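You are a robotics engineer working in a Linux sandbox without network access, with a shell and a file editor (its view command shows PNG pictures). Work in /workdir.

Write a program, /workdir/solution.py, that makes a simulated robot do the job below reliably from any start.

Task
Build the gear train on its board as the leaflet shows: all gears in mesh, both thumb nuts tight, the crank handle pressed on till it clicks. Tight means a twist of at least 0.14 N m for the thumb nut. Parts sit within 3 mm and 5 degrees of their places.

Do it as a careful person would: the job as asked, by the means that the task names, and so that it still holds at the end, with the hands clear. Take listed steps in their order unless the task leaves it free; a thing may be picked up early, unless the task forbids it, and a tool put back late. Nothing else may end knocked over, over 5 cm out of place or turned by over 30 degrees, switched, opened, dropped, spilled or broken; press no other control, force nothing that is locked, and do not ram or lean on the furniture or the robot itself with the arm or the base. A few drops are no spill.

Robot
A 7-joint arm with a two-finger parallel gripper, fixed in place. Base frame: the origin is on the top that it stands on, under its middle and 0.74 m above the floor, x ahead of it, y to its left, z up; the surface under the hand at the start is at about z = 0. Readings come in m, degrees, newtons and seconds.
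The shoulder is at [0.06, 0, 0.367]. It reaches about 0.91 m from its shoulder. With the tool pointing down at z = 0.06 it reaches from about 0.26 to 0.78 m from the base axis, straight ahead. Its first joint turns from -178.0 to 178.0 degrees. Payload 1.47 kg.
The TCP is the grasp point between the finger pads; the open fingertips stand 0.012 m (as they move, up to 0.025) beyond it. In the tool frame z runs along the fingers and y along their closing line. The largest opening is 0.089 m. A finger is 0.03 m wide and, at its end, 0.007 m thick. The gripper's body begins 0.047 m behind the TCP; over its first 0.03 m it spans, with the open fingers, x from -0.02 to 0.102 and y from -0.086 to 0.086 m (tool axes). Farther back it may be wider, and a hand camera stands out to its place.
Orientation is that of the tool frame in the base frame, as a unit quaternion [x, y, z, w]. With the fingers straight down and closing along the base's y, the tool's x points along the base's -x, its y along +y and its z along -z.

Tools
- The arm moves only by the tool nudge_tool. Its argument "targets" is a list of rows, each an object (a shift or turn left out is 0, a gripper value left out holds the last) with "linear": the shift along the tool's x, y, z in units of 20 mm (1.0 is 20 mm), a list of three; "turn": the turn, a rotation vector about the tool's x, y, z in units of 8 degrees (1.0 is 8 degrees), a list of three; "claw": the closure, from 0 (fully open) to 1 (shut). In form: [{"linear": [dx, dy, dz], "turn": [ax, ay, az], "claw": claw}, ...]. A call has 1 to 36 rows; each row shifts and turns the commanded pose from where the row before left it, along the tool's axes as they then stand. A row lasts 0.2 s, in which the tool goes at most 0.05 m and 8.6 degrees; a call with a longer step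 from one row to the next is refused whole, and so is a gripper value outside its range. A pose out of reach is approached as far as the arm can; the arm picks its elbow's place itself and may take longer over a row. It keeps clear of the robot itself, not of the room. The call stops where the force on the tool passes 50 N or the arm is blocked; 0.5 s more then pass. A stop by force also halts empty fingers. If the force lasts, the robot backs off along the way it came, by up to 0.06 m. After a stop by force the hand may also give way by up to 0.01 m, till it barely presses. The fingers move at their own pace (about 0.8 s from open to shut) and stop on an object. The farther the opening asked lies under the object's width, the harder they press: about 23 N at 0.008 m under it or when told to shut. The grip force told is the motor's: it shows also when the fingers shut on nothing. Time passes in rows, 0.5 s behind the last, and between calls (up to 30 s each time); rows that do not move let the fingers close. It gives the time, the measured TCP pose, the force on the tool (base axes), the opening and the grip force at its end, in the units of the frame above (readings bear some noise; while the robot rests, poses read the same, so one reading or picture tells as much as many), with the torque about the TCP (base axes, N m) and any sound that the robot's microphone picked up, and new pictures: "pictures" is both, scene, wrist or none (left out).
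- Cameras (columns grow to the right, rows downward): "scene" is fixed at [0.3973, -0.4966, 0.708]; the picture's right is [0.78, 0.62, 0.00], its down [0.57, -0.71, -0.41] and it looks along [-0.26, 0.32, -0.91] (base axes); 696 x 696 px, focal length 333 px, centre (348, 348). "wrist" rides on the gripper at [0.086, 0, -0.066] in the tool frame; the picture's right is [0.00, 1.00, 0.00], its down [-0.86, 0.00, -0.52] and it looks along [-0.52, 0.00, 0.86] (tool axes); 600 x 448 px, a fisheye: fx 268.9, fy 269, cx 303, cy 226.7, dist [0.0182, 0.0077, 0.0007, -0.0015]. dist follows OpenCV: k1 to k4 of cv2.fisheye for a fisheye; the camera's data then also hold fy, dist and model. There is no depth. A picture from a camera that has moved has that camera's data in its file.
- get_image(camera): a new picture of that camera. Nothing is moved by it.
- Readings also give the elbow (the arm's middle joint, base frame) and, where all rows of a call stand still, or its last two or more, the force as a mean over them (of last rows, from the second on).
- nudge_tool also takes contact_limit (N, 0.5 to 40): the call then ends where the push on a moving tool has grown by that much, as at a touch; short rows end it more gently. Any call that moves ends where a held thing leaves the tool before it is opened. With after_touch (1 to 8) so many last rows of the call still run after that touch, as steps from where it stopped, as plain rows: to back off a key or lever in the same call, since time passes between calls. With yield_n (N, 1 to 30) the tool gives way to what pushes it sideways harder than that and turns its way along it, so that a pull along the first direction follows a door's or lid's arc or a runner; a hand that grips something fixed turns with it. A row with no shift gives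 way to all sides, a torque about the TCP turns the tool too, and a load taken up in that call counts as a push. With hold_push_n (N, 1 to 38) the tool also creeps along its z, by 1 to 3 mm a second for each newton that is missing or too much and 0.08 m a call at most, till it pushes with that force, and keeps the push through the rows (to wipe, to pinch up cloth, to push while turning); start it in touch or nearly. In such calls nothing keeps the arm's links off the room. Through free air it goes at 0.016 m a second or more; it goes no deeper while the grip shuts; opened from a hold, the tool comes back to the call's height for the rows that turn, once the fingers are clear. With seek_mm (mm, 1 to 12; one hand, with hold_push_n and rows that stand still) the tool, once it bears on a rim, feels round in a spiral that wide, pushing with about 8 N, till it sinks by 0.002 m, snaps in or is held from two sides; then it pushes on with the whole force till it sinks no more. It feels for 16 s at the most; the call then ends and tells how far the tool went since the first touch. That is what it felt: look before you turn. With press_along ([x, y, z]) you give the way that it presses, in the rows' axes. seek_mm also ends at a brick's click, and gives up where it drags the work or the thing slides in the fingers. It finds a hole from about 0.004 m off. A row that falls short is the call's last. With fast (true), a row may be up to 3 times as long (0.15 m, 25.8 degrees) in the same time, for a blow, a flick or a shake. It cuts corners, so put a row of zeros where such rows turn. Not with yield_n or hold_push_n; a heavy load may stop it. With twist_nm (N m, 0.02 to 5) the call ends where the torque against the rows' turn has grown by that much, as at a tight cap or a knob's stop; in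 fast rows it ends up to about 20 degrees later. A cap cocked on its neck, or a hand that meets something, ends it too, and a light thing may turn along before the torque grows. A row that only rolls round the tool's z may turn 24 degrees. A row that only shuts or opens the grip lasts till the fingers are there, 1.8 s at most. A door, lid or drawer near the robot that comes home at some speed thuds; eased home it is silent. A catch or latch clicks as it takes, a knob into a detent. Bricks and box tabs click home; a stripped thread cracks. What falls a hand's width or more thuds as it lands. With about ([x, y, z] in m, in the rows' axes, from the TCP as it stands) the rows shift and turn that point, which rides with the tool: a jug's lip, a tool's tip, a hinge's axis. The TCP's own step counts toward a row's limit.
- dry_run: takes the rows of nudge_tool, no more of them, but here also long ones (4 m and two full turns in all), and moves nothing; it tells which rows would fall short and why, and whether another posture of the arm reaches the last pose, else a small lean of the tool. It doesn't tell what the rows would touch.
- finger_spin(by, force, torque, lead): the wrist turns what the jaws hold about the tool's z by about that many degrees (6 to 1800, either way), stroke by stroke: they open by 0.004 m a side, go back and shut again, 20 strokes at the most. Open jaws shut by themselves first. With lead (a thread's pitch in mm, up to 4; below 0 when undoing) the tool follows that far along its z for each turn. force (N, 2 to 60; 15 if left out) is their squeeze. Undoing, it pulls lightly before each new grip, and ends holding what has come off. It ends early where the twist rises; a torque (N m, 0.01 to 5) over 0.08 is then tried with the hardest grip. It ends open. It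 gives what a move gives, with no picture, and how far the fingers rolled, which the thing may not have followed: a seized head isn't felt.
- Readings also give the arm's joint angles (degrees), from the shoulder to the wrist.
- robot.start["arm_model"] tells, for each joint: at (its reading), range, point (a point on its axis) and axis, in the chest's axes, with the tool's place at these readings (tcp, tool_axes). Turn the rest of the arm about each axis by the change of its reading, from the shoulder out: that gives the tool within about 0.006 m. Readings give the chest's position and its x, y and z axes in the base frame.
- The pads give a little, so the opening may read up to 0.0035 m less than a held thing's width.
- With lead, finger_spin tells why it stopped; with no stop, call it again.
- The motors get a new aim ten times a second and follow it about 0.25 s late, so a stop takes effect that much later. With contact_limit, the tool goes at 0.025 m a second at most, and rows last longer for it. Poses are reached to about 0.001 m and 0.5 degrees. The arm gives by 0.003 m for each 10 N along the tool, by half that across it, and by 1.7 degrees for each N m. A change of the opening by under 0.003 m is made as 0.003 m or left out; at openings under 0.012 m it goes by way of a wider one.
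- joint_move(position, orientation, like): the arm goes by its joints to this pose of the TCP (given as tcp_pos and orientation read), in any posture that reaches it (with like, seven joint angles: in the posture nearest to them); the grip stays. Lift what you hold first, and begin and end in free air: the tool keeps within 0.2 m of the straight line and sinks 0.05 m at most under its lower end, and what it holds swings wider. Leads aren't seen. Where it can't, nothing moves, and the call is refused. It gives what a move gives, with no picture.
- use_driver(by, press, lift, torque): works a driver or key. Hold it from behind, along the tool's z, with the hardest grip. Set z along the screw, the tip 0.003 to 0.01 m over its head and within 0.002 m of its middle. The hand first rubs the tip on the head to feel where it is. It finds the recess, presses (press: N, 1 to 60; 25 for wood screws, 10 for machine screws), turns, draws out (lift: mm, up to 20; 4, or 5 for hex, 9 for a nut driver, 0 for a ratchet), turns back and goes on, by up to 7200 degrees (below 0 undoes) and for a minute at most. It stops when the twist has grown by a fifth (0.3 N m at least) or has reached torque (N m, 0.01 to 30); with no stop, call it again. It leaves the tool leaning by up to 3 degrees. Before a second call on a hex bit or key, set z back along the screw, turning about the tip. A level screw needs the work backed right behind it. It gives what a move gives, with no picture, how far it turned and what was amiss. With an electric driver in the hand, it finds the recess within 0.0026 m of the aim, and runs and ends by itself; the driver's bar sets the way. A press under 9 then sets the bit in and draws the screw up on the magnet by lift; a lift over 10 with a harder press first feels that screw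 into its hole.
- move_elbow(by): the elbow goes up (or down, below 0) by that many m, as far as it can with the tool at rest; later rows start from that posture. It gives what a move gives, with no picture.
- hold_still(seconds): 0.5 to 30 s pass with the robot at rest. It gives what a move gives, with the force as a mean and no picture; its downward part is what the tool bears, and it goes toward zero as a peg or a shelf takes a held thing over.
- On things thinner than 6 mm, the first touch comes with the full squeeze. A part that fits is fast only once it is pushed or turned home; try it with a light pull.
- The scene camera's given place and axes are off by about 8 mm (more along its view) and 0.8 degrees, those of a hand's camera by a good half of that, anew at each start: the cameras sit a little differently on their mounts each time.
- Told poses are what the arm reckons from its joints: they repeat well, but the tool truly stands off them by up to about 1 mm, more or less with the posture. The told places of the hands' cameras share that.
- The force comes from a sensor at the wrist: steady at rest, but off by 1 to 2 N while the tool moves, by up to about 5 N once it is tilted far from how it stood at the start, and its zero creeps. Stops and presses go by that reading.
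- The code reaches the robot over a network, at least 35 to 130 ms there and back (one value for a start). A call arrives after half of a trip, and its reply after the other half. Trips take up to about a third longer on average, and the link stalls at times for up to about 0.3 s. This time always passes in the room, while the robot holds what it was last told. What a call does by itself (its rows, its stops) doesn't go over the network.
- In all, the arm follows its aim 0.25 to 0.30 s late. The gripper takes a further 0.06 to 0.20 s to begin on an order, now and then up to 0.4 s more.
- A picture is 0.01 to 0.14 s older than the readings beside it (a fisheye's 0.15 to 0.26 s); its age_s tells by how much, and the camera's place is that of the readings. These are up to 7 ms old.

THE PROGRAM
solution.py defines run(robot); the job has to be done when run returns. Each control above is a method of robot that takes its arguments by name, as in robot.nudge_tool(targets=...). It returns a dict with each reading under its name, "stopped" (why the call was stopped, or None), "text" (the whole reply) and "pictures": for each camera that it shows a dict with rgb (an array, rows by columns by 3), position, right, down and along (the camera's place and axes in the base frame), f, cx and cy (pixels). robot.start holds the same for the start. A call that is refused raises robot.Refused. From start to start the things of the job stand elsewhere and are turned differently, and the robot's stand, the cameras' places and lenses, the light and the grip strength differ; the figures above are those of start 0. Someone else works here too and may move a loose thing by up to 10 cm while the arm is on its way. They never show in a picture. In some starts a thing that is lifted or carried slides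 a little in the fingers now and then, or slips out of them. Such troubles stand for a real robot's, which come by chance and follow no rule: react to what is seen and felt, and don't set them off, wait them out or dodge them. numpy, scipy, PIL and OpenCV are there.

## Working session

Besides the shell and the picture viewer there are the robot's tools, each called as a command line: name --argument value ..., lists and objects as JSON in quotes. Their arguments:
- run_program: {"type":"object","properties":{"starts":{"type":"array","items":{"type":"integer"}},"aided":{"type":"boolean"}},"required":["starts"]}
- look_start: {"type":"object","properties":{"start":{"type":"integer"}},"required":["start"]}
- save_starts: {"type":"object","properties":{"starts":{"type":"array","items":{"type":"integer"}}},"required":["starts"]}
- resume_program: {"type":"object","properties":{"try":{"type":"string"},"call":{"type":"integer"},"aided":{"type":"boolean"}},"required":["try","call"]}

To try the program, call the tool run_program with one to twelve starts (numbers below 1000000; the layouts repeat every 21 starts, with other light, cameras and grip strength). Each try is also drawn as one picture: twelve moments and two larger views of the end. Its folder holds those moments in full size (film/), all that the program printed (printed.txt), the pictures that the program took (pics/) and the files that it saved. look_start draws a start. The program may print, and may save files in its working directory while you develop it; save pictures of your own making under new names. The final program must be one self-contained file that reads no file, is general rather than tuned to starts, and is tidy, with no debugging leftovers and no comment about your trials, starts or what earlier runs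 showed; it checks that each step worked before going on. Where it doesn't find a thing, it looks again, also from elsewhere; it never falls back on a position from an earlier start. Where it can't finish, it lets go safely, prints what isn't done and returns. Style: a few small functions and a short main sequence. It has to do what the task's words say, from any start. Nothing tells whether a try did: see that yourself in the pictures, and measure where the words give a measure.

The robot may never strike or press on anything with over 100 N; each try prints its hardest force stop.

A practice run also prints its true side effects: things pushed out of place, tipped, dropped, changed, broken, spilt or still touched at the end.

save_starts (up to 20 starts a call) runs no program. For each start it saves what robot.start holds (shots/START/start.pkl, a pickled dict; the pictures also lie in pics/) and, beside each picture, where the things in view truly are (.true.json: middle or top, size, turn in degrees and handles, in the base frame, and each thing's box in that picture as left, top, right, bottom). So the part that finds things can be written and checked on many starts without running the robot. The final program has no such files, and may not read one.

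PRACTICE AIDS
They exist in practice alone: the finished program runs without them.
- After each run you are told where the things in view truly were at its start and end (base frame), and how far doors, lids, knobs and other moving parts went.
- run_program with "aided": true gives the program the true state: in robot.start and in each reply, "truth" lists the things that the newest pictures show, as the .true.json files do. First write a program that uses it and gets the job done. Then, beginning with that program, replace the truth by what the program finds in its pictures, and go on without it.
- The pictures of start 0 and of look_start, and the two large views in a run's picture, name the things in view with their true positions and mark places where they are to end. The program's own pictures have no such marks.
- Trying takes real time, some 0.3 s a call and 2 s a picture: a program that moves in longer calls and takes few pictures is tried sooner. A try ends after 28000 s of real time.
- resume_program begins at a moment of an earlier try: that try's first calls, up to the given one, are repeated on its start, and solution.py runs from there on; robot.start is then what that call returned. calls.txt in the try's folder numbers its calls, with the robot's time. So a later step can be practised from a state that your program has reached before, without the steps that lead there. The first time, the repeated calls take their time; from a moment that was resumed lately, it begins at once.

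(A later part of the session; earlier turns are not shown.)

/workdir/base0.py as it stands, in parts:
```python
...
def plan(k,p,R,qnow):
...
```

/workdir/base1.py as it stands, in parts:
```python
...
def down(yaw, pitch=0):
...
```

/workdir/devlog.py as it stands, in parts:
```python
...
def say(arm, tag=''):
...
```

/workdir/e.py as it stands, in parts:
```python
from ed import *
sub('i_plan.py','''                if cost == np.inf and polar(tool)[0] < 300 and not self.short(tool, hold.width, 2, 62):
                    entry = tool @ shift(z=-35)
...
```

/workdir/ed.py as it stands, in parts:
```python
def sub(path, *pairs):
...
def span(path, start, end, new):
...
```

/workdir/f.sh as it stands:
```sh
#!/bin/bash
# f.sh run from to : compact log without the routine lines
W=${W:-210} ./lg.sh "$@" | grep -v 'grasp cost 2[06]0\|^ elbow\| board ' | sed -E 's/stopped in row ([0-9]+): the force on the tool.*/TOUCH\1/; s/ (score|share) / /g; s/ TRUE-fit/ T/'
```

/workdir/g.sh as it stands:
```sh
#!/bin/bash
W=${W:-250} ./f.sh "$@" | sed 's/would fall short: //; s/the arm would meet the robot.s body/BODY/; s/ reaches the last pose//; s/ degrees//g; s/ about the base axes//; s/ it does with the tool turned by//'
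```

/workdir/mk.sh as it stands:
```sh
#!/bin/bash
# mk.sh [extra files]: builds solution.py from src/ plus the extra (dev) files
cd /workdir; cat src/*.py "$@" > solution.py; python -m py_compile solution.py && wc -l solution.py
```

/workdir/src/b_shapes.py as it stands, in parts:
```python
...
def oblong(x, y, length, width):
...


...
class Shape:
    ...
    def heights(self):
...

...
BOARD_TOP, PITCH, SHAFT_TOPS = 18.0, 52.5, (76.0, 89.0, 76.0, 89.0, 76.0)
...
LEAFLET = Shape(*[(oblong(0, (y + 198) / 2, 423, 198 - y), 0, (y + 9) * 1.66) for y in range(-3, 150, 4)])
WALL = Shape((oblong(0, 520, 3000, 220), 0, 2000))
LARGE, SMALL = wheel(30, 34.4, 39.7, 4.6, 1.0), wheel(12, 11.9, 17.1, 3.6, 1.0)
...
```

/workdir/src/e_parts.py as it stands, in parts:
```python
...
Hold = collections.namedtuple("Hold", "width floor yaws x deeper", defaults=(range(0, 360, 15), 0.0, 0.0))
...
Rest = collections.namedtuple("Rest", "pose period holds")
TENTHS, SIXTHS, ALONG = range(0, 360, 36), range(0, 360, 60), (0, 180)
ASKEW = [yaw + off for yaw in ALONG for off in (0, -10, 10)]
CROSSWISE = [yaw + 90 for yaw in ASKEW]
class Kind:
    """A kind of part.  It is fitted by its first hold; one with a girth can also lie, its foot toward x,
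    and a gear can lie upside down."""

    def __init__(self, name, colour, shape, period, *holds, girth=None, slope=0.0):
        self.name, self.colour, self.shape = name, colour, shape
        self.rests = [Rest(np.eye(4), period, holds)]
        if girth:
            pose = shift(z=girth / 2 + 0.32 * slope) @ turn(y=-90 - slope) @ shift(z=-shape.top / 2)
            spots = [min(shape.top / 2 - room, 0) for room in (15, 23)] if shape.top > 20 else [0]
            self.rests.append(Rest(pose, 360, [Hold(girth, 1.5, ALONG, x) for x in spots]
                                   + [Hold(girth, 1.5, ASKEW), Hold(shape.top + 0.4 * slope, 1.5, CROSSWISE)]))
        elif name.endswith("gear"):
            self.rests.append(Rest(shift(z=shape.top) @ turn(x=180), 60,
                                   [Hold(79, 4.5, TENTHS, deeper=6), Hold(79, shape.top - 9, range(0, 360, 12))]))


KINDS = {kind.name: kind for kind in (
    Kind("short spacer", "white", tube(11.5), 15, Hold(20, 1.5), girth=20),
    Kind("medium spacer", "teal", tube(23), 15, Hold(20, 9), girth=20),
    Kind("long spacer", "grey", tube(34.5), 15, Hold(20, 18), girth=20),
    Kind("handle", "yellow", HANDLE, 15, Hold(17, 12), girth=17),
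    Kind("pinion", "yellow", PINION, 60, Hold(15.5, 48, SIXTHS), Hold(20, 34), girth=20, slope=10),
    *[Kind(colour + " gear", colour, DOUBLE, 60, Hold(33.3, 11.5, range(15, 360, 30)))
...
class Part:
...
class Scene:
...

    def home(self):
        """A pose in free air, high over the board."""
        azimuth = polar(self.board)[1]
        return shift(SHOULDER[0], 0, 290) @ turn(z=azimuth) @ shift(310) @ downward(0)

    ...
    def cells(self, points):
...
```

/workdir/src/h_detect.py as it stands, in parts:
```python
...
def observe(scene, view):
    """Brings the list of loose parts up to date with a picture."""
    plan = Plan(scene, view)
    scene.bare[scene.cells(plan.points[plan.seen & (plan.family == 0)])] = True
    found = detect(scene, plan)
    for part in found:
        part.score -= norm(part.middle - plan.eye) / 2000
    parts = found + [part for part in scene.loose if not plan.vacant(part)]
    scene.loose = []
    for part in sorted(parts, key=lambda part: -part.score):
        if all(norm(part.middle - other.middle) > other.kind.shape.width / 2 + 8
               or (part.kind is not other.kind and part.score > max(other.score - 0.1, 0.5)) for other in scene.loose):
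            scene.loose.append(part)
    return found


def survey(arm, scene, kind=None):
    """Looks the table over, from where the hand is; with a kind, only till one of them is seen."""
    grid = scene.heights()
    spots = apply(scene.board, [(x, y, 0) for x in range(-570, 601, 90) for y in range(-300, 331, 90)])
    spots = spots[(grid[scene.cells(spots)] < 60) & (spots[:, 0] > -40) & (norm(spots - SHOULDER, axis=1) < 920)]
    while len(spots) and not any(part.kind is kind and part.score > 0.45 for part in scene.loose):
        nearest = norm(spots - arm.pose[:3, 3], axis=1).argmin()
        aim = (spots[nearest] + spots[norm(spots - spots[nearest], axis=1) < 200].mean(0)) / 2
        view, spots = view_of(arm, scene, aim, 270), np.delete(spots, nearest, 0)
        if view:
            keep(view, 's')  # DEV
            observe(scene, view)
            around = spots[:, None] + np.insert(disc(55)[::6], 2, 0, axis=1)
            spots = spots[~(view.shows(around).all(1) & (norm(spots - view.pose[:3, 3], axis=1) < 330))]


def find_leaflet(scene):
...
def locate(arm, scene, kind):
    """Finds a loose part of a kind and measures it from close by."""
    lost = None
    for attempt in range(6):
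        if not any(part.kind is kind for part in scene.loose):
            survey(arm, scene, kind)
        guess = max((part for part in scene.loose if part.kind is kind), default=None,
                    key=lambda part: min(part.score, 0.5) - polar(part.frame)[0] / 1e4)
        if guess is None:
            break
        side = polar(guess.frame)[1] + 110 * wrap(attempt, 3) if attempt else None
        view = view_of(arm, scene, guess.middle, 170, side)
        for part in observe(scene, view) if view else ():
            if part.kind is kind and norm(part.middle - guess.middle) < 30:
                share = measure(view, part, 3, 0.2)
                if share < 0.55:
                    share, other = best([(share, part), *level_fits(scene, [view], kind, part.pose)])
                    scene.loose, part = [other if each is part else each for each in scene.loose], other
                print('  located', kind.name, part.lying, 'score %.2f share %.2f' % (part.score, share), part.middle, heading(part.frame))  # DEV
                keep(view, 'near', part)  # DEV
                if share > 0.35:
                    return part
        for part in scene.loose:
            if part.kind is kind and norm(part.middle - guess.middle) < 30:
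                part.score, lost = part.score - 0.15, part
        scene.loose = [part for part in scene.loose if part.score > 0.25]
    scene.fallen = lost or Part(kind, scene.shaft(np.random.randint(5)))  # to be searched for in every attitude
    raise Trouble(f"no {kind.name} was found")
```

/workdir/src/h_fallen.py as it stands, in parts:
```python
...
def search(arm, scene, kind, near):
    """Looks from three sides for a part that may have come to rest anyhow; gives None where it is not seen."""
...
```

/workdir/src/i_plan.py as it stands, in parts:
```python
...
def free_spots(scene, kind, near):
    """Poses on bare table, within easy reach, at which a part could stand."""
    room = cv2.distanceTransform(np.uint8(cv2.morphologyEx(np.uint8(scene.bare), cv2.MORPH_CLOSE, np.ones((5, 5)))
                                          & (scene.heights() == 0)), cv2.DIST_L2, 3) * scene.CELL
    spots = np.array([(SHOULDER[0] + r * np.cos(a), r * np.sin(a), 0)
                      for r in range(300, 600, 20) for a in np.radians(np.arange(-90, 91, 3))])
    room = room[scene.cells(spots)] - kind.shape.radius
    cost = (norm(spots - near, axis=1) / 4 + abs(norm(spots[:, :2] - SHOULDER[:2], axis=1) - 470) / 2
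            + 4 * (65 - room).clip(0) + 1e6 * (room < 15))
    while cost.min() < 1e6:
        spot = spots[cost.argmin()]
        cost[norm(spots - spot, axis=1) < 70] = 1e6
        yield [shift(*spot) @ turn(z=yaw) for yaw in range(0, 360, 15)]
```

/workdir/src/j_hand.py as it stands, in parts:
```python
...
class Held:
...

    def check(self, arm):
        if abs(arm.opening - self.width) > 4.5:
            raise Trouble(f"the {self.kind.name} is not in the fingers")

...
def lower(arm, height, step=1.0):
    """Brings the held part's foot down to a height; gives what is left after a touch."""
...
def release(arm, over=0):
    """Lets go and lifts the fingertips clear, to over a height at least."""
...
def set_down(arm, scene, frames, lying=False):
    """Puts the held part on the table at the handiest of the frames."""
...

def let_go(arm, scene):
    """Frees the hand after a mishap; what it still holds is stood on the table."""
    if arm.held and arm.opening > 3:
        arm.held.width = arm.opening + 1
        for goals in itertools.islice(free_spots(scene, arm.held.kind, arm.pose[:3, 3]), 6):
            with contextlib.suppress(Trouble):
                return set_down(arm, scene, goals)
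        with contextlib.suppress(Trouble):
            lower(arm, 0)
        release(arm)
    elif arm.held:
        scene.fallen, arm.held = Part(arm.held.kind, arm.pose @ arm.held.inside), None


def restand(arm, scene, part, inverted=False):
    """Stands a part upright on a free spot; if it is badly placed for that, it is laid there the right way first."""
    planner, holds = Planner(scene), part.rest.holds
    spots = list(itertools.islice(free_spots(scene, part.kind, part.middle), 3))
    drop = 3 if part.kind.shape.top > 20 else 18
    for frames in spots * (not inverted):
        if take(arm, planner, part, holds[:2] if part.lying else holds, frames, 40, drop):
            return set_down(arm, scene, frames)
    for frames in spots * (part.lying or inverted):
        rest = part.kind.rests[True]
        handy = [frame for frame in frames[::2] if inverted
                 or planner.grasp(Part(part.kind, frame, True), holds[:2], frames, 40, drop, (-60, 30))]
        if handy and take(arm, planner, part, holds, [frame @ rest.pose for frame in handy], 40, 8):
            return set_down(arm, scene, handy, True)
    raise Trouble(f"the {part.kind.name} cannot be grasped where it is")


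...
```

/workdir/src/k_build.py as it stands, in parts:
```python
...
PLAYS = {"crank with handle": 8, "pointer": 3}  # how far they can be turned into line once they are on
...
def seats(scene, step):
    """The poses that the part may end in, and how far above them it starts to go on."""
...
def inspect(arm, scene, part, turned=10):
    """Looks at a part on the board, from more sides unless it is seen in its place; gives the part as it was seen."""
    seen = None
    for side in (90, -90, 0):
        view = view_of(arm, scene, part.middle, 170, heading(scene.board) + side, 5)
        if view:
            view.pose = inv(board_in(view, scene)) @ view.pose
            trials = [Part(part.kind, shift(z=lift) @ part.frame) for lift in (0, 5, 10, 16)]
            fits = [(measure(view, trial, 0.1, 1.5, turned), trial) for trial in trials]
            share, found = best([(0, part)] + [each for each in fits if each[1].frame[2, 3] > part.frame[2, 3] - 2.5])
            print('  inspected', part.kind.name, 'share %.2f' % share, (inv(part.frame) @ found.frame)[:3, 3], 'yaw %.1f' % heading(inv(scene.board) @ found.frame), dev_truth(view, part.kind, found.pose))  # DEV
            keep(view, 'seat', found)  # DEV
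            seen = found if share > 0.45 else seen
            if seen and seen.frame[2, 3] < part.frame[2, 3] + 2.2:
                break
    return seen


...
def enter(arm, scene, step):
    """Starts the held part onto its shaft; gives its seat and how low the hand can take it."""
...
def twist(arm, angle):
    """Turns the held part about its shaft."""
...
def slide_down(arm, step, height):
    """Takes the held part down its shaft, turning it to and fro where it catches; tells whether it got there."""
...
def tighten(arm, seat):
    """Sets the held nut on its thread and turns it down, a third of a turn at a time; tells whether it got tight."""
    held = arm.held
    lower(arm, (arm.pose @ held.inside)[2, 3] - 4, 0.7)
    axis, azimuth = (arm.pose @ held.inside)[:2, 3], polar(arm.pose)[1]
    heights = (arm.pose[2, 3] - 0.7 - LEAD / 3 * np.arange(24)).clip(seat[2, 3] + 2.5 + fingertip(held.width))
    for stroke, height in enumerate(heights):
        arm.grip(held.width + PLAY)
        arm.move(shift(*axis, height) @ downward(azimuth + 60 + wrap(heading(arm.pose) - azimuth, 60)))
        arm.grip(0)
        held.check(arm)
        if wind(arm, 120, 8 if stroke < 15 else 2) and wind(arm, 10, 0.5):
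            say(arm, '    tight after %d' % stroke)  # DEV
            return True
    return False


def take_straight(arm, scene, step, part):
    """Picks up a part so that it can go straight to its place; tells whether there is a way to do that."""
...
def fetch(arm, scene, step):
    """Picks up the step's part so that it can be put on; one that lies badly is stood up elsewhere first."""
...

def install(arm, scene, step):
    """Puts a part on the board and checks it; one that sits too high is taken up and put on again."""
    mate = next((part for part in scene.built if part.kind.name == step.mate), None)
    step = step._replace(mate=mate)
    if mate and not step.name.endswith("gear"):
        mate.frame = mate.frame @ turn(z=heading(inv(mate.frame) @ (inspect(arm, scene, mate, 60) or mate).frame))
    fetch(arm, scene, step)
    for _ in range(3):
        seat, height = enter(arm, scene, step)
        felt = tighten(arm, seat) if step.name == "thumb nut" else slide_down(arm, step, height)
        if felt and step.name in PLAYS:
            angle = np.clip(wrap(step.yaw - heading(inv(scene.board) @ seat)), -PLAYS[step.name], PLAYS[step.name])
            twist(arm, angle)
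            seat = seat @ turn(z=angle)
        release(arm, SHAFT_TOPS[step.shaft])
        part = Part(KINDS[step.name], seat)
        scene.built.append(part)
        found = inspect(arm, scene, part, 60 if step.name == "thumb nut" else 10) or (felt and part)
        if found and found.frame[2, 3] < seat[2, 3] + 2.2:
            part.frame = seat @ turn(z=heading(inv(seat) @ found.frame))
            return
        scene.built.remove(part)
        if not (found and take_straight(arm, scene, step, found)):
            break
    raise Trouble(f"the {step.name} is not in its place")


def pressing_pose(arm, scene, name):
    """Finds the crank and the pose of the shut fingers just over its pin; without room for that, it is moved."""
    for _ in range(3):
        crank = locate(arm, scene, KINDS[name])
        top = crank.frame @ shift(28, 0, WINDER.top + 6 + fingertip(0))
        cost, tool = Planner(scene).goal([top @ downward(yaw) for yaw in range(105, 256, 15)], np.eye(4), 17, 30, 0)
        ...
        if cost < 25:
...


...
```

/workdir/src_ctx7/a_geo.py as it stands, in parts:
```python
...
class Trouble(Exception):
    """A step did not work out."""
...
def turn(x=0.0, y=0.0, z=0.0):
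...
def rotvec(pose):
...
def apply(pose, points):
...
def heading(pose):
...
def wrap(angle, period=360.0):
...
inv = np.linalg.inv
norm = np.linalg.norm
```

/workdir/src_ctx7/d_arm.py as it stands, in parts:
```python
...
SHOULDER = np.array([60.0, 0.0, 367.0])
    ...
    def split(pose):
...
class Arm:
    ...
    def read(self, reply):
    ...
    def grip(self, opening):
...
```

View /workdir/v/a.png

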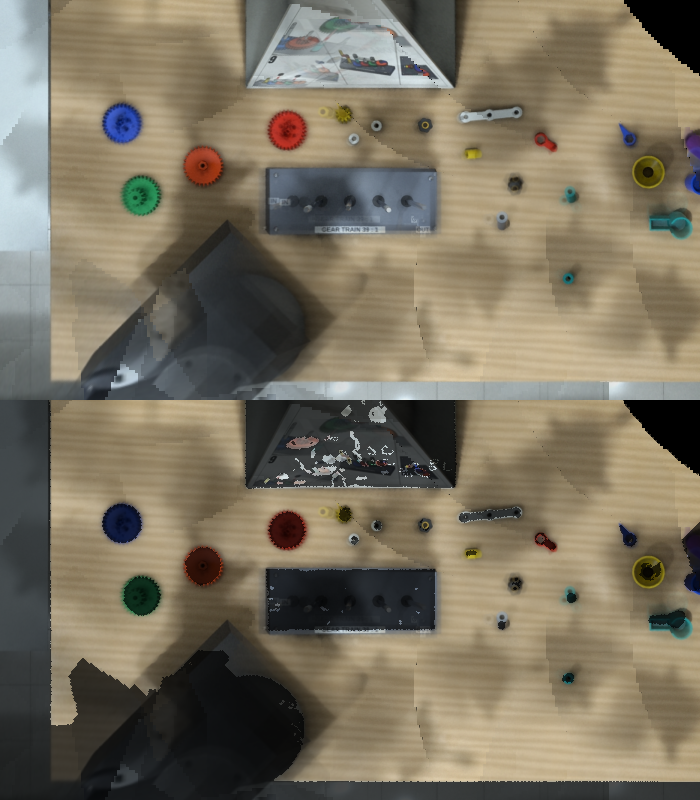

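```bash
cd /workdir && cat > /tmp/t2.py <<'EOF'
import sys; sys.path.insert(0,'/workdir')
from ed import *
sub('b_shapes.py',"oblong(0, 520, 3000, 220)","oblong(0, 541, 3000, 220)")
sub('e_parts.py',
'''    """A kind of part.  It is fitted by its first hold; one with a girth can also lie, its foot toward x,
    and a gear can lie upside down."""

    def __init__(self, name, colour, shape, period, *holds, girth=None, slope=0.0):''',
'''    """A kind of part.  It is fitted by its first hold.  One with a girth can also lie, its foot toward x, and is then
    held at one of the levels over its foot; a gear can lie upside down."""

    def __init__(self, name, colour, shape, period, *holds, girth=None, slope=0.0, levels=(15, 23)):''',
'''            spots = [min(shape.top / 2 - room, 0) for room in (15, 23)] if shape.top > 20 else [0]
            self.rests.append(Rest(pose, 360, [Hold(girth, 1.5, ALONG, x) for x in spots]
                                   + [Hold(girth, 1.5, ASKEW), Hold(shape.top + 0.4 * slope, 1.5, CROSSWISE)]))
''','''            spots = [min(shape.top / 2 - level, 0) for level in levels] if shape.top > 20 else [0]
            self.rests.append(Rest(pose, 360, [Hold(girth, 1.5, ALONG, x) for x in spots] + [
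                Hold(girth, 1.5, ASKEW, spots[0]), Hold(shape.top + 0.4 * slope, 1.5, CROSSWISE)]))
''',
"Hold(20, 34), girth=20, slope=10),","Hold(20, 34), girth=20, slope=10, levels=(36, 42)),",
'''    def home(self):
''','''    def remote(self, part):
        """Whether a thing lies so far from the board that it may belong to someone else's work."""
        return abs(apply(inv(self.board), part.middle)[0]) > 570

    def home(self):
''')
sub('h_detect.py',
'''        part.score -= norm(part.middle - plan.eye) / 2000
''','''        part.score -= norm(part.middle - plan.eye) / 2000 + 0.2 * scene.remote(part)
''',
'''    """Looks the table over, from where the hand is; with a kind, only till one of them is seen."""
''','''    """Looks the table over, from where the hand is; with a kind, only till one is seen.  Tells whether one is."""
''',
'''    while len(spots) and not any(part.kind is kind and part.score > 0.45 for part in scene.loose):
        nearest''','''    while not any(part.kind is kind and part.score > 0.45 for part in scene.loose):
        if len(spots) == 0:
            return False
        nearest''',
'''(norm(spots - view.pose[:3, 3], axis=1) < 330))]
''','''(norm(spots - view.pose[:3, 3], axis=1) < 330))]
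    return True
''',
'''    lost = None
    for attempt in range(6):
        if not any(part.kind is kind for part in scene.loose):
            survey(arm, scene, kind)
''','''    lost, hopeful = None, True
    for attempt in range(6):
        hopeful = hopeful and survey(arm, scene, kind)
''',
'''                if share > 0.35:
                    return part
''','''                if share > (0.63 if scene.remote(part) else 0.35):
                    return part
''',
'''                part.score, lost = part.score - 0.15, part
''','''                part.score, lost = part.score - 0.15, lost if scene.remote(part) else part
''')
sub('i_plan.py',
'''    room = cv2.distanceTransform(np.uint8(cv2.morphologyEx(np.uint8(scene.bare), cv2.MORPH_CLOSE, np.ones((5, 5)))
                                          & (scene.heights() == 0)), cv2.DIST_L2, 3) * scene.CELL
    spots = np.array([(SHOULDER[0] + r * np.cos(a), r * np.sin(a), 0)
                      for r in range(300, 600, 20) for a in np.radians(np.arange(-90, 91, 3))])
    room = room[scene.cells(spots)] - kind.shape.radius
    cost = (norm(spots - near, axis=1) / 4 + abs(norm(spots[:, :2] - SHOULDER[:2], axis=1) - 470) / 2
            + 4 * (65 - room).clip(0) + 1e6 * (room < 15))
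''','''    grid, bare = scene.heights(), cv2.morphologyEx(np.uint8(scene.bare), cv2.MORPH_CLOSE, np.ones((5, 5)))
    spots = np.array([(SHOULDER[0] + r * np.cos(a), r * np.sin(a), 0)
                      for r in range(300, 600, 20) for a in np.radians(np.arange(-90, 91, 3))])
    room, air = (cv2.distanceTransform(np.uint8(free), cv2.DIST_L2, 3)[scene.cells(spots)] * scene.CELL
                 - kind.shape.radius for free in (bare & (grid == 0), grid < 110))
    cost = (norm(spots - near, axis=1) / 4 + abs(norm(spots[:, :2] - SHOULDER[:2], axis=1) - 470) / 2
            + (150 - air).clip(0) + 4 * (65 - room).clip(0) + 1e6 * (room < 15))
''')
sub('j_hand.py',
'''    def check(self, arm):
        if abs(arm.opening - self.width) > 4.5:
''','''    def gone(self, arm):
        return abs(arm.opening - self.width) > 4.5

    def check(self, arm):
        if self.gone(arm):
''')
span('j_hand.py','def let_go(arm, scene):','def restand(','''def let_go(arm, scene):
    """Frees the hand after a mishap; what it still holds is stood on the table."""
    held = arm.held
    arm.grip(0)
    if arm.opening > min(held.width - 3, 10):  # more than a shaft is between the fingers
        held.width = arm.opening + 1
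        for goals in itertools.islice(free_spots(scene, held.kind, arm.pose[:3, 3]), 6):
            with contextlib.suppress(Trouble):
                return set_down(arm, scene, goals)
            if held.gone(arm):
                break
        else:
            with contextlib.suppress(Trouble):
                lower(arm, 0)
    scene.fallen = Part(held.kind, arm.pose @ held.inside)
    release(arm)


''')
sub('k_build.py',
"seen = found if share > 0.45 else seen","seen = found if share > 0.5 else seen",
"LEAD / 3 * np.arange(24))","LEAD / 3 * np.arange(30))",
'''            let_go(arm, scene)
''','''            if arm.held:
                let_go(arm, scene)
''')
span('k_build.py','def install(arm, scene, step):','def pressing_pose(','''def put_on(arm, scene, step):
    """Takes the held part to its seat; gives the seat, and whether the part was felt to get there."""
    try:
        seat, height = enter(arm, scene, step)
        felt = tighten(arm, seat) if step.name == "thumb nut" else slide_down(arm, step, height)
    except Trouble:  # a part that slips out over its shaft may slide home by itself
        pose = arm.pose @ arm.held.inside
        seat = min(seats(scene, step)[0], key=lambda seat: norm(rotvec(inv(seat) @ pose)))
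        if arm.held.gone(arm) and norm((pose - seat)[:2, 3]) < 20:
            say(arm, '    slipped over the shaft')  # DEV
            return seat, False
        raise
    if felt and step.name in PLAYS:
        angle = np.clip(wrap(step.yaw - heading(inv(scene.board) @ seat)), -PLAYS[step.name], PLAYS[step.name])
        twist(arm, angle)
        seat = seat @ turn(z=angle)
    return seat, felt


def install(arm, scene, step):
    """Puts a part on the board and checks it; one that sits too high is taken up and put on again."""
    mate = next((part for part in scene.built if part.kind.name == step.mate), None)
    step, nut = step._replace(mate=mate), step.name == "thumb nut"
    if mate and not step.name.endswith("gear"):
        mate.frame = mate.frame @ turn(z=heading(inv(mate.frame) @ (inspect(arm, scene, mate, 60) or mate).frame))
    fetch(arm, scene, step)
    for _ in range(3):
        seat, felt = put_on(arm, scene, step)
        release(arm, SHAFT_TOPS[step.shaft])
        part = Part(KINDS[step.name], seat)
        scene.built.append(part)
        found = inspect(arm, scene, part, 10 if felt and not nut else 60) or (felt and part)
        if found and found.frame[2, 3] < seat[2, 3] + 2.2 and (felt or not nut):
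            part.frame = seat @ turn(z=heading(inv(seat) @ found.frame))
            return
        scene.built.remove(part)
        if not (found and take_straight(arm, scene, step, found)):
            scene.fallen = found or part
            break
    raise Trouble(f"the {step.name} is not in its place")


''')
EOF
python /tmp/t2.py && python mkfinal.py | grep -v swell; python t5.py | tail -16
```

```text
1668 lines
(572, 110) [[array([433., 302.])], [array([513., 294.])], [array([357., 297.])]]
-45 [(0, 0, np.float64(13.0)), (180, np.float64(190.1), inf)]
-30 [(0, 0, np.float64(33.0)), (180, np.float64(149.1), inf)]
-15 [(0, 0, np.float64(33.0)), (180, 0, np.float64(32.0))]
0 [(0, 0, np.float64(13.0)), (180, 0, np.float64(11.0))]
15 [(0, np.float64(161.8), inf), (180, 0, np.float64(32.0))]
30 [(0, np.float64(199.6), inf), (180, 0, np.float64(32.0))]
45 [(0, np.float64(229.6), inf), (180, np.float64(13.8), inf)]
(650.3, 253.6) [[array([433., 302.])], [array([513., 294.])], [array([357., 297.])]]
-45 [(0, 0, np.float64(6.0)), (180, np.float64(1971.8), inf)]
-30 [(0, np.float64(1889.6), inf), (180, np.float64(1957.1), inf)]
-15 [(0, np.float64(1910.8), inf), (180, np.float64(1941.2), inf)]
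0 [(0, np.float64(1928.9), inf), (180, np.float64(1898.9), inf)]
15 [(0, np.float64(1954.8), inf), (180, np.float64(1861.9), inf)]
30 [(0, np.float64(1983.8), inf), (180, 0, np.float64(inf))]
45 [(0, np.float64(2013.8), inf), (180, np.float64(13.8), inf)]
```

```bash
cd /workdir && for n in "long spacer" "crank with handle" "medium spacer" "short spacer" "pinion"; do echo -n "$n: "; grep -h "inspected $n" runs/03[024]_start*/log.txt | sed -E 's/.*share ([0-9.]+).*/\1/' | sort -n | head -14 | tr '\n' ' '; echo; done; grep -A0 "inspected long spacer\|inspected crank with" runs/03[024]_start*/log.txt | sed -E 's/runs.([0-9]+)_start([0-9]+).log.txt: +inspected (.{5}).*share ([0-9.]+).*/\2 \3 \4/' | awk '$3<0.5{f[$1" "$2]=1} {a[$1" "$2]=a[$1" "$2]" "$3} END{for(k in f)print k":"a[k]}'
```

```text
long spacer: 0.40 0.43 0.47 0.48 0.48 0.49 0.49 0.50 0.51 0.51 0.51 0.52 0.52 0.54 
crank with handle: 0.48 0.50 0.50 0.51 0.53 0.54 0.54 0.54 0.55 0.55 0.56 0.56 0.57 0.57 
medium spacer: 0.43 0.57 0.60 0.62 0.62 0.63 0.63 0.64 0.64 0.64 0.65 0.65 0.66 0.68 
short spacer: 0.37 0.49 0.51 0.52 0.53 0.56 0.56 0.56 0.57 0.57 0.58 0.58 0.58 0.58 
pinion: 0.57 0.57 0.58 0.61 0.61 0.61 0.62 0.62 0.63 0.63 0.63 0.63 0.63 0.63 
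103 long: 0.48
101 long: 0.48
-- :                                                      
102 long: 0.47
52 long: 0.43 0.67
69 long: 0.49
107 long: 0.40 0.65
57 long: 0.49
101 crank: 0.48
```

```bash
cd /workdir && cat > e12.py <<'EOF'
# practice only: the part is let slip over / on its shaft once in each step
_lower=lower; _persist=persist; _n=[-1]; _rng=np.random.default_rng()
def lower(arm,height,step=1.0):
    _n[0]-=1
    if _n[0]==0:
        arm.grip(arm.held.width+7); arm.grip(0); say(arm,'DROPPED')
        arm.held.check(arm)
    return _lower(arm,height,step)
_enter=enter; _arm=[False]
def enter(arm,scene,step):
    if _arm[0]: _arm[0]=False; _n[0]=int(_rng.integers(1,3))
    return _enter(arm,scene,step)
def persist(arm,scene,step):
    _arm[0]=True
    return _persist(arm,scene,step)
EOF
./mk.sh devlog.py e12.py
```

```text
1783 solution.py
```

run_program --starts '[25,26,42]' --aided true

```text
start 25: the program ran to its end; ended at 1683 s after 892 calls; force stops 0; side effects: none; picture: runs/035_start25/film.png
truly, at the start (base frame, m): drive pinion middle [0.372, -0.066, 0.029], turned -37.0 degrees; double gear middle [0.463, 0.185, 0.011], turned 167.0 degrees; double gear middle [0.215, 0.096, 0.011], turned -50.0 degrees; double gear middle [0.169, 0.222, 0.011], turned -58.0 degrees; output gear middle [0.401, 0.032, 0.012], turned -130.0 degrees; short spacer middle [0.281, -0.398, 0.006], turned -172.0 degrees; short spacer middle [0.194, -0.53, 0.006], turned -98.0 degrees; medium spacer middle [0.403, -0.428, 0.012], turned -76.0 degrees; medium spacer middle [0.198, -0.667, 0.012], turned -79.0 degrees; long spacer middle [0.154, -0.265, 0.017], turned 5.0 degrees; bridge bar middle [0.406, -0.234, 0.005], turned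 -54.0 degrees; hand crank middle [0.007, -0.277, 0.011], turned -172.0 degrees; output pointer middle [0.222, -0.739, 0.005], turned -71.0 degrees; thumb nut middle [0.348, -0.46, 0.007], turned -26.0 degrees; thumb nut middle [0.413, -0.334, 0.007], turned 130.0 degrees; crank handle middle [0.212, -0.43, 0.009], turned -90.0 degrees
truly, at the end (base frame, m): drive pinion middle [0.26, -0.095, 0.05], turned -28.0 degrees; double gear middle [0.26, -0.147, 0.032], turned 71.0 degrees; double gear middle [0.26, -0.2, 0.043], turned -173.0 degrees; double gear middle [0.26, -0.253, 0.055], turned -135.0 degrees; output gear middle [0.26, -0.306, 0.068], turned 150.0 degrees; medium spacer middle [0.26, -0.147, 0.055], turned -72.0 degrees; bridge bar middle [0.26, -0.2, 0.071], turned -90.0 degrees; hand crank middle [0.299, -0.067, 0.029], turned 173.0 degrees; output pointer middle [0.222, -0.739, 0.005], turned -71.0 degrees; thumb nut middle [0.26, -0.253, 0.084], turned 37.0 degrees; thumb nut middle [0.26, -0.147, 0.084], turned 159.0 degrees; crank handle middle [0.285, -0.053, 0.027], turned -7.0 degrees; gear train leaflet middle [0.577, -0.213, 0.133], turned -91.0 degrees
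built 13 | Setback: the thumb nut has slid in the fingers | Setback: the handle is not in the fingers | Setback: the handle is not in the fingers | Setback: the crank with handle is not in the fingers | Setback: the crank with handle is not in its place | Setback: the crank with handle cannot be grasped where it is | Setback: the crank with handle cannot be grasped where it is | Setback: the crank with handle cannot be grasped where it is | Setback: the crank with handle cannot be grasped where it is | Setback: the crank with handle cannot be grasped where it is | Setback: the crank with handle cannot be

start 26: the program ran to its end; ended at 1450 s after 839 calls; force stops 1, the hardest at 50 N; side effects: none; picture: runs/035_start26/film.png
truly, at the start (base frame, m): drive pinion middle [0.364, -0.352, 0.029], turned -10.0 degrees; double gear middle [0.395, 0.059, 0.011], turned -169.0 degrees; double gear middle [0.381, -0.124, 0.011], turned -8.0 degrees; double gear middle [0.27, 0.157, 0.011], turned -30.0 degrees; output gear middle [0.381, -0.241, 0.012], turned -168.0 degrees; short spacer middle [0.303, -0.758, 0.006], turned -14.0 degrees; short spacer middle [0.322, -0.58, 0.006], turned 120.0 degrees; medium spacer middle [0.251, -0.761, 0.012], turned 90.0 degrees; medium spacer middle [0.342, -0.69, 0.012], turned -17.0 degrees; long spacer middle [0.424, -0.32, 0.017], turned -64.0 degrees; bridge bar middle [0.153, -0.312, 0.005], turned 75.0 degrees; hand crank middle [0.351, -0.477, 0.011], turned 86.0 degrees; output pointer middle [0.395, -0.585, 0.005], turned -28.0 degrees; thumb nut middle [0.301, -0.529, 0.007], turned 128.0 degrees; thumb nut middle [0.267, -0.655, 0.007], turned 170.0 degrees; crank handle middle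 [0.176, -0.558, 0.009], turned -107.0 degrees
truly, at the end (base frame, m): drive pinion middle [0.26, -0.194, 0.05], turned 13.0 degrees; double gear middle [0.26, -0.247, 0.032], turned 127.0 degrees; double gear middle [0.26, -0.3, 0.043], turned -64.0 degrees; double gear middle [0.26, -0.353, 0.055], turned -131.0 degrees; output gear middle [0.26, -0.405, 0.068], turned 149.0 degrees; bridge bar middle [0.26, -0.3, 0.071], turned 90.0 degrees; hand crank middle [0.351, -0.477, 0.011], turned 86.0 degrees; output pointer middle [0.395, -0.585, 0.005], turned -28.0 degrees; thumb nut middle [0.26, -0.247, 0.086], turned -41.0 degrees; thumb nut middle [0.101, -0.453, 0.007], turned 150.0 degrees; crank handle middle [0.176, -0.558, 0.009], turned -107.0 degrees; gear train leaflet middle [0.578, -0.308, 0.133], turned -90.0 degrees
built 11 | Setback: the thumb nut has slid in the fingers | Setback: the thumb nut is not in its place | Setback: the thumb nut cannot be grasped where it is | Setback: the thumb nut does not go onto its shaft | Setback: the thumb nut does not go onto its shaft | Setback: the thumb nut does not go onto its shaft | Setback: the thumb nut does not go onto its shaft | Setback: the thumb nut does not go onto its shaft | Not done: thumb nut, thumb nut, handle, crank with handle, pointer

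start 42: the program ran to its end; ended at 1252 s after 823 calls; force stops 9, the hardest at 57 N; side effects: none; picture: runs/035_start42/film.png
truly, at the start (base frame, m): drive pinion middle [0.41, 0.07, 0.029], turned -125.0 degrees; double gear middle [0.378, 0.309, 0.011], turned -39.0 degrees; double gear middle [0.175, 0.114, 0.011], turned -62.0 degrees; double gear middle [0.212, 0.346, 0.011], turned -172.0 degrees; output gear middle [0.334, 0.17, 0.012], turned 109.0 degrees; short spacer middle [0.331, -0.346, 0.006], turned -13.0 degrees; short spacer middle [0.418, -0.234, 0.006], turned 90.0 degrees; medium spacer middle [0.326, -0.411, 0.012], turned -156.0 degrees; medium spacer middle [0.36, -0.562, 0.012], turned 124.0 degrees; long spacer middle [0.39, -0.516, 0.017], turned -134.0 degrees; bridge bar middle [0.397, -0.105, 0.005], turned -54.0 degrees; hand crank middle [0.161, -0.638, 0.011], turned -139.0 degrees; output pointer middle [0.408, -0.452, 0.005], turned 87.0 degrees; thumb nut middle [0.191, -0.358, 0.007], turned -17.0 degrees; thumb nut middle [0.344, -0.466, 0.007], turned 66.0 degrees; crank handle middle [0.374, -0.374, 0.009], turned -126.0 degrees
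truly, at the end (base frame, m): drive pinion middle [0.26, -0.044, 0.05], turned -148.0 degrees; double gear middle [0.26, -0.097, 0.032], turned -169.0 degrees; double gear middle [0.26, -0.15, 0.043], turned -112.0 degrees; double gear middle [0.26, -0.202, 0.055], turned 46.0 degrees; output gear middle [0.26, -0.255, 0.068], turned 30.0 degrees; medium spacer middle [0.26, -0.097, 0.055], turned -180.0 degrees; bridge bar middle [0.26, -0.15, 0.071], turned -90.0 degrees; hand crank middle [0.161, -0.638, 0.011], turned -139.0 degrees; output pointer middle [0.408, -0.452, 0.005], turned 87.0 degrees; thumb nut middle [0.26, -0.097, 0.089], turned -91.0 degrees; thumb nut middle [0.269, -0.411, 0.007], turned 61.0 degrees; crank handle middle [0.374, -0.374, 0.009], turned -126.0 degrees; gear train leaflet middle [0.572, -0.147, 0.133], turned -89.0 degrees
built 11 | Setback: the thumb nut is not in the fingers | Setback: the thumb nut does not go onto its shaft | Setback: the thumb nut has slid in the fingers | Setback: the thumb nut does not go onto its shaft | Setback: the thumb nut does not go onto its shaft | Setback: the thumb nut does not go onto its shaft | Setback: the thumb nut does not go onto its shaft | Setback: the thumb nut does not go onto its shaft | Not done: thumb nut, thumb nut, handle, crank with handle, pointer
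```

```bash
cd /workdir && export W=150; for s in 26 42; do echo == $s; ./g.sh 035_start$s 'STEP thumb nut 1 0' 'STEP thumb nut 1 3' | sed -E 's/ q \[.*\] *//; s/ F \[[^]]*\]//' | grep -v "grasp cost" | head -42; done
```

```text
== 26
STEP thumb nut 1 0 t 683.0
 located thumb nut 0 0.75 0.87 [302.94 -529.63 7.01] 8.239612327346842 x_065_near
 gripped t 699.2 p [302.6 -530.3 27.] w 25.9 24.7
 in hand [0.88 0.81 0.77 0.76 0.79 0.22 0.25 0.26] [-0.01 -0.69 0.05] [-0.13 0.11 0.57] T [-2.4 0.8 -0.3] tilt 0/0 x_066_held
DROPPED t 710.2 p [261.9 -247.9 118.1] w 25.9 25.3
 lowered to 86.5, left 4.6 t 711.5 p [261.9 -247.9 118.1] w 25.9 25.0| stopped in row 3: the forc
 in hand [0.2 0.14 0.12 0.26 0.32 0.2 0.18 0.23] [-2.94 -0.05 7.01] [0.18 -8.94 -0.86] T [0. 1. -0.9] tilt 0/9 x_067_held
Setback: the thumb nut has slid in the fingers
 t 715.7 p [262.1 -247.8 128.2] w 25.9 25.1
 lowered to -0.3, left 1.5 t 724.9 p [107.3 -455.8 35.4] w 25.9 25.3| 
STEP thumb nut 1 1 t 727.5
 located thumb nut 0 0.72 0.93 [108.14 -458.93 7.] -29.616978976936128 x_068_near
 gripped t 740.2 p [108.5 -458.8 27.6] w 25.9 24.4
 in hand [0.88 0.81 0.77 0.79 0.77 0.31 0.77 0.3] [0.32 -0.59 0.16] [-0.09 0.13 0.64] T [-1.2 1.6 0.] tilt 0/0 x_069_held
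 lowered to 86.5, left 1.1 t 750.4 p [261.4 -247.3 115.4] w 25.9 24.4| 
 lowered to 83.6, left 3.9 t 751.5 p [261.1 -247.2 115.3] w 25.9 24.9| stopped in row 2: the forc
 slipped over the shaft t 887.5 p [262.5 -247.3 117.8] w 0.0 19.2stopped in row 1: the held thing
 inspected thumb nut 0.83 [0.07 0.01 1.71] yaw 176.1 T [-2.1 -0.5 -0.6] tilt 0/0 x_070_seat
 gripped t 904.7 p [261.9 -248. 106.3] w 25.9 25.2
 slipped over the shaft t 907.1 p [262.7 -247.7 129.7] w 0.0 18.7| stopped in row 3: the held th
 inspected thumb nut 0.85 [0.05 -0.03 1.87] yaw 177.8 T [-2.2 -0.5 -0.4] tilt 0/0 x_071_seat
 gripped t 926.5 p [262.1 -248.1 106.3] w 25.9 24.1
 slipped over the shaft t 928.9 p [262.3 -247.5 129.5] w 0.0 19.0| stopped in row 3: the held th
 inspected thumb nut 0.87 [0.04 -0.02 2.] yaw 177.8 T [-2.2 -0.5 -0.3] tilt 0/0 x_072_seat
 gripped t 948.2 p [261.3 -247.5 106.8] w 25.9 23.9
Setback: the thumb nut is not in its place
 t 949.4 p [259.9 -246.9 111.] w 25.9 24.7| 
 BUMP t 951.5 p [259.7 -246.7 114.8] w 25.9 24.9| stops so far: 1, the hardest at 50 N / stopped 
STEP thumb nut 1 2 t 955.9
 searched thumb nut 0.43 [127.39 -115.56 73.89] tilt 15 T [27.9 151.9 21.3] tilt 0/15
 level [] free 0.13
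 resting False [126.02 -116.83 67.15] tilt 15
Setback: the thumb nut cannot be grasped where it is
 t 974.6 p [259.7 -261.7 164.9] w 88.4 0.0stops so far: 1, the hardest at 50 N
STEP thumb nut 1 3 t 974.6
== 42
STEP thumb nut 1 0 t 619.5
 located thumb nut 0 0.74 0.87 [191.18 -357.55 6.99] -17.248875684659968 x_060_near
 gripped t 634.0 p [190.4 -357.9 27.2] w 25.9 28.4
 in hand [0.82 0.77 0.73 0.27 0.7 0.31 0.23 0.3] [-0.46 -0.18 -0.17] [-0.05 0.18 -0.21] T [0.3 0.4 0.6] tilt 0/0 x_061_held
DROPPED t 646.0 p [260.1 -97.3 117.6] w 25.9 28.3
 lowered to 86.5, left 4.1 t 647.2 p [260.1 -97.3 117.6] w 25.9 27.9| stopped in row 3: the forc
 in hand [0.38 0.24 0.76 0.23 0.66 0.2 0.59 0.17] [0.19 -0.27 5.96] [-0.2 0.56 0.36] T [0.5 0.7 -0.4] tilt 1/1 x_062_held
 in hand [0.84 0.79 0.76 0.29 0.72 0.33 0.62 0.34] [-0.13 0.26 -0.02] [-0.11 0.04 -0.48] T [0.2 0.5 0.] tilt 1/1 x_063_held
 lowered to 86.5, left -0.1 t 658.7 p [260. -97.6 119.4] w 25.9 28.1| 
 lowered to 82.4, left 2.6 t 659.9 p [260.2 -97.3 118.] w 25.9 27.7| stopped in row 3: the force
 slipped over the shaft t 735.3 p [259.6 -96.7 119.9] w 0.0 22.0
 inspected thumb nut 0.74 [0.12 -0.05 4.8] yaw 178.3 T [0.3 -0.2 -0.7] tilt 0/0 x_064_seat
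 inspected thumb nut 0.80 [0. 0.04 4.99] yaw 177.0 T [-0.6 0.1 -0.5] tilt 0/0 x_065_seat
 inspected thumb nut 0.83 [-0. 0.02 5.07] yaw 179.4 T [-0.4 -0.4 -0.4] tilt 0/0 x_066_seat
 gripped t 766.9 p [259.9 -97.1 109.1] w 25.9 27.8
Setback: the thumb nut is not in the fingers
 t 768.3 p [259.1 -97.7 124.3] w 0.0 22.5| stopped in row 3: the held thing left the tool; the co
STEP thumb nut 1 1 t 772.2
 searched thumb nut 0.24 [130.4 -92.3 73.65] tilt 61 T [30.7 125.6 -18.] tilt 0/61
 located thumb nut 0 0.83 0.84 [343.81 -464.96 7.01] 4.930806666108926 x_070_near
 gripped t 805.4 p [343.9 -464.6 27.1] w 25.9 27.9
 in hand [0.8 0.75 0.76 0.26 0.75 0.29 0.3 0.29] [0.36 -0.5 0.08] [-0.1 0.27 -0.14] T [0.4 0.2 -0.2] tilt 0/0 x_071_held
 lowered to 86.5, left 4.6 t 816.2 p [260.4 -98. 118.3] w 25.9 28.0| stopped in row 3: the force
 in hand [0.3 0.75 0.28 0.69 0.24 0.68 0.37 0.3] [-0.2 0.09 -4.46] [-0.11 0.01 0.5] T [0.1 0.1 0.6] tilt 1/0 x_072_held
 in hand [0.83 0.77 0.71 0.31 0.69 0.34 0.24 0.37] [-0.3 0.1 -0.11] [-0.05 0.1 0.67] T [0.5 0.2 0.1] tilt 1/0 x_073_held
 BUMP t 827.5 p [260.4 -97.6 119.] w 25.9 27.9| stops so far: 1, the hardest at 53 N / stopped i
 lowered to 86.5, left 9.9 t 827.5 p [260.4 -97.6 119.] w 25.9 27.9| stops so far: 1, the hardes
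 felt t 830.0 p [260.5 -97.8 119.1] w 25.9 27.5the tool went since the first touch: [0.0001, -0.0
 in hand [0.77 0.71 0.65 0.28 0.61 0.3 0.26 0.28] [-0.01 -0.01 -0.01] [-0.1 0.07 -0.69] T [0.6 0.4 -0.1] tilt 0/0 x_074_held
 BUMP t 838.3 p [261. -98.1 119.] w 25.9 28.1| stops so far: 2, the hardest at 53 N / stopped in
 lowered to 86.5, left 9.9 t 838.3 p [261. -98.1 119.] w 25.9 28.1| stops so far: 2, the hardest
 felt t 840.8 p [261. -98.3 119.1] w 25.9 27.9the tool went since the first touch: [0.0, -0.0002,
Setback: the thumb nut does not go onto its shaft
 t 842.0 p [261.1 -98.4 127.] w 25.9 28.1| stops so far: 2, the hardest at 53 N
 lowered to 1.9, left 0.8 t 850.5 p [268.6 -409.7 25.3] w 25.9 28.1| stops so far: 2, the hardest 
STEP thumb nut 1 2 t 853.3
 located thumb nut 0 0.81 0.90 [269.05 -409.39 7.01] 0.52530301512433 x_075_near
 gripped t 865.6 p [268.6 -409. 28.2] w 25.9 28.1stops so far: 2, the hardest at 53 N
 in hand [0.77 0.72 0.7 0.29 0.7 0.28 0.63 0.28] [0. -0.23 -0.02] [-0.11 0.18 0.03] T [0.9 0.2 0.5] tilt 0/0 x_076_held
 lowered to 86.5, left 4.2 t 875.9 p [260.5 -97.6 118.9] w 25.9 27.7| stops so far: 2, the hardest
 in hand [0.28 0.29 0.24 0.24 0.24 0.24 0.31 0.25] [-1.64 -0.06 -6.81] [0.03 -35.55 -0.28] T [-2.3 0.1 0.9] tilt 0/35 x_077_held
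Setback: the thumb nut has slid in the fingers
```

```bash
cd /workdir && export W=150; ./g.sh 035_start25 'STEP handle None 0' 'STEP crank with handle 0 4' | sed -E 's/ q \[.*\] *//; s/ F \[[^]]*\]//' | grep -v "grasp cost\|hole" | head -70
```

```text
STEP handle None 0 t 1119.4
 located crank 0 0.77 0.87 [7.26 -277.08 10.48] -171.75824571554668 x_067_near
 pressing cost 2.5104959896458343
 gripped t 1154.1 p [213.2 -427.7 25.7] w 16.7 27.3
 lowered to 8.2, left 0.1 t 1162.5 p [132.8 -453.5 25.6] w 16.7 27.8| 
 located handle 1 0.76 0.65 [137.5 -455.77 8.5] 91.5338543942558 x_070_near
 gripped t 1191.0 p [137.2 -455.6 25.8] w 27.9 27.7
 lowered to 8.2, left 0.2 t 1200.4 p [233. -447.2 25.9] w 27.9 28.0| 
 gripped t 1227.2 p [249.5 -438.2 30.4] w 16.7 27.5
 lowered to -0.0, left 1.6 t 1238.1 p [137.8 -475.8 31.9] w 16.7 27.7| 
 located handle 0 0.72 0.86 [131.36 -454.66 12.85] 0.0 x_074_near
 gripped t 1256.1 p [131.5 -454.3 37.5] w 16.7 27.9
 in hand [0.74 0.71 0.64 0.69 0.55 0.66 0.47 0.14] [0.08 -0.06 0.04] [0.03 0.21 -0.06] T [-0.1 -0.2 -0.3] tilt 0/0 x_075_held
 crank 0.86 [0.08 0.35 -0.02] T [-0.4 0.2 -0.5] tilt 0/0 x_076_crank
DROPPED t 1268.0 p [-8.7 -279.3 61.9] w 0.0 22.9
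Setback: the handle is not in the fingers
 t 1268.0 p [-8.7 -279.3 61.9] w 0.0 22.9
STEP handle None 1 t 1271.7
 searched handle 0.87 [-7.44 -277.61 22.46] tilt 3 T [-2.6 1.6 -1.3] tilt 0/3
 level [0.86 0.59 0.57 0.55] free 0.79
 resting 0 [-8.03 -278.86 9.78] tilt 0
 gripped t 1304.2 p [-7.8 -278.1 47.3] w 16.7 28.3
 HEARD 'thud' t 1308.2 p [58.2 -455.6 124.5] w 0.0 20.7| heard: thud / stopped in row 9: the he
Setback: the handle is not in the fingers
 t 1308.2 p [58.2 -455.6 124.5] w 0.0 20.7| heard: thud / stopped in row 9: the held thing left
STEP handle None 2 t 1311.9
 searched handle 0.65 [14.7 -376.49 11.43] tilt 7 T [-2.2 2.2 -1.4] tilt 0/7
 level [0.93 0.57 0.53 0.52] free 0.83
 located crank 0 0.80 0.89 [5.74 -278.29 10.49] -168.90417319172968 x_083_near
 pressing cost 2.7213866991596243
 located handle 0 0.71 0.83 [12.89 -379.29 12.84] 0.0 x_084_near
 gripped t 1354.3 p [12.6 -379.3 37.8] w 16.7 27.9
 in hand [0.71 0.64 0.6 0.72 0.52 0.74 0.48 0.22] [-0.01 -0.15 1.19] [-0.01 2.69 -0.03] T [0.6 0.3 -1.6] tilt 0/3 x_085_held
 crank 0.85 [0.24 0.1 -0.02] T [-0.3 -0.5 -0.5] tilt 0/0 x_086_crank
 lowered to 13.8, left -0.5 t 1365.4 p [-9.7 -283.9 52.3] w 16.7 28.5| 
 lowered to 15.8, left -2.5 t 1365.4 p [-9.7 -283.9 52.3] w 16.7 28.5| 
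 lowered to 11.8, left 0.1 t 1366.5 p [-9.8 -283.9 50.9] w 16.7 27.8| 
 located crank with handle 0 0.80 0.79 [5.42 -278.45 17.79] -168.97438183960554 x_087_near
 pressing cost 2.692899243564824
 HEARD 'snap' t 1384.8 p [-10.3 -283.4 60.5] w 0.0 23.0| heard: snap / stopped in row 20: the f
 pressed 24 t 1384.8 p [-10.3 -283.4 60.5] w 0.0 23.0| heard: snap / stopped in row 20: the for
STEP crank with handle 0 0 t 1386.2
 inspected pinion 0.64 [0.03 -0.01 0.42] yaw 121.0 T [-0.5 -0.7 0.5] tilt 0/0 x_088_seat
 located crank with handle 0 0.80 0.86 [5.38 -279.81 17.78] -168.49499212486396 x_089_near
 gripped t 1414.2 p [17.3 -277.7 27.1] w 24.3 27.5
 HEARD 'thud' t 1419.6 p [116.9 -227.4 116.1] w 0.0 21.3| heard: thud / stopped in row 10: the 
Setback: the crank with handle is not in the fingers
 t 1419.6 p [116.9 -227.4 116.1] w 0.0 21.3| heard: thud / stopped in row 10: the held thing le
STEP crank with handle 0 1 t 1423.5
 searched crank with handle 0.72 [150.72 -262.28 16.1] tilt 3 T [-1.8 0.9 5.3] tilt 0/3
 level [0.85 0.72 0.7 0.32] free 0.86
 inspected pinion 0.65 [-0. -0.02 0.14] yaw 122.9 T [-0.5 -0.7 0.2] tilt 0/0 x_093_seat
 located crank with handle 0 0.80 0.82 [149.22 -263.43 17.79] -177.80040307652223 x_094_near
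 gripped t 1471.4 p [161.7 -263.1 26.8] w 24.3 27.8
 in hand [0.49 0.51 0.52 0.2 0.17 0.2 0.16 0.23] [0.55 0.27 0.54] [-0.08 -0.73 -0.19] T [-0.6 -1.1 6.1] tilt 0/1 x_095_held
DROPPED t 1492.2 p [260. -95.8 108.3] w 0.0 22.5
 slipped over the shaft t 1492.2 p [260. -95.8 108.3] w 0.0 22.5
 inspected crank with handle 0.22 [-0.02 0. -0.13] yaw 177.4 T [1.9 12.2 35.6] tilt 0/0 x_096_seat
 inspected crank with handle 0.37 [-0.01 -0.01 -0.24] yaw -179.8 T [7.9 -11.2 35.] tilt 0/0 x_097_seat
 inspected crank with handle 0.24 [0. -0.03 0.3] yaw -178.5 T [15.2 0.4 35.] tilt 0/0 x_098_seat
Setback: the crank with handle is not in its place
 t 1513.4 p [260.7 -72.6 177.1] w 88.7 0.0
STEP crank with handle 0 2 t 1513.4
 searched crank with handle 0.86 [300.35 -59.74 28.78] tilt 87 T [-7.4 0.3 0.4] tilt 90/87
 level [] free 0.75
 resting False [309.57 -80.01 30.6] tilt 90
Setback: the crank with handle cannot be grasped where it is
 t 1535.3 p [253.7 -94.5 165.4] w 88.7 0.1
STEP crank with handle 0 3 t 1535.3
 searched crank with handle 0.85 [300.6 -60.05 29.43] tilt 88 T [-7. -1.1 1.] tilt 90/88
```

```bash
cd /workdir && awk '{print}' runs/035_start42/calls.txt | grep -n "" | awk -F'[ :]+' '{print}' | sed -n '1,2p'; python - <<'EOF'
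import re
L=open('/workdir/runs/035_start42/calls.txt').read().split('\n')
k=[i for i,l in enumerate(L) if re.search(r'\b6(59|6[0-9])\.\d',l) or re.search(r'\b73[0-5]\.\d',l)]
for i in k: print(L[i][:200])
EOF
grep -h "tight after" runs/034*/log.txt | sed -E 's/ e \[.*//' | head -8
```

```text
1:1 0.8 s dry_run
2:2 8.6 s nudge_tool
427 659.9 s nudge_tool
428 660.9 s nudge_tool
429 663.1 s nudge_tool
430 664.7 s nudge_tool
431 668.3 s nudge_tool
432 669.3 s nudge_tool
456 730.0 s nudge_tool
457 733.9 s nudge_tool
458 735.3 s nudge_tool
    tight after 17 t 843.4 p [259.4 -96.  111.3]
    tight after 17 t 1118.7 p [ 259.8 -202.   110.8]
    tight after 17 t 877.6 p [259.9 -96.9 111.5]
    tight after 17 t 1126.6 p [ 260.3 -202.7  111.3]
    tight after 17 t 877.4 p [358.9   9.7 111.7]
    tight after 17 t 1144.0 p [433.1 -64.9 111.9]
    tight after 17 t 899.6 p [ 210.5 -199.1  112. ]
    tight after 17 t 1139.9 p [ 210.2 -304.9  110.5]
```

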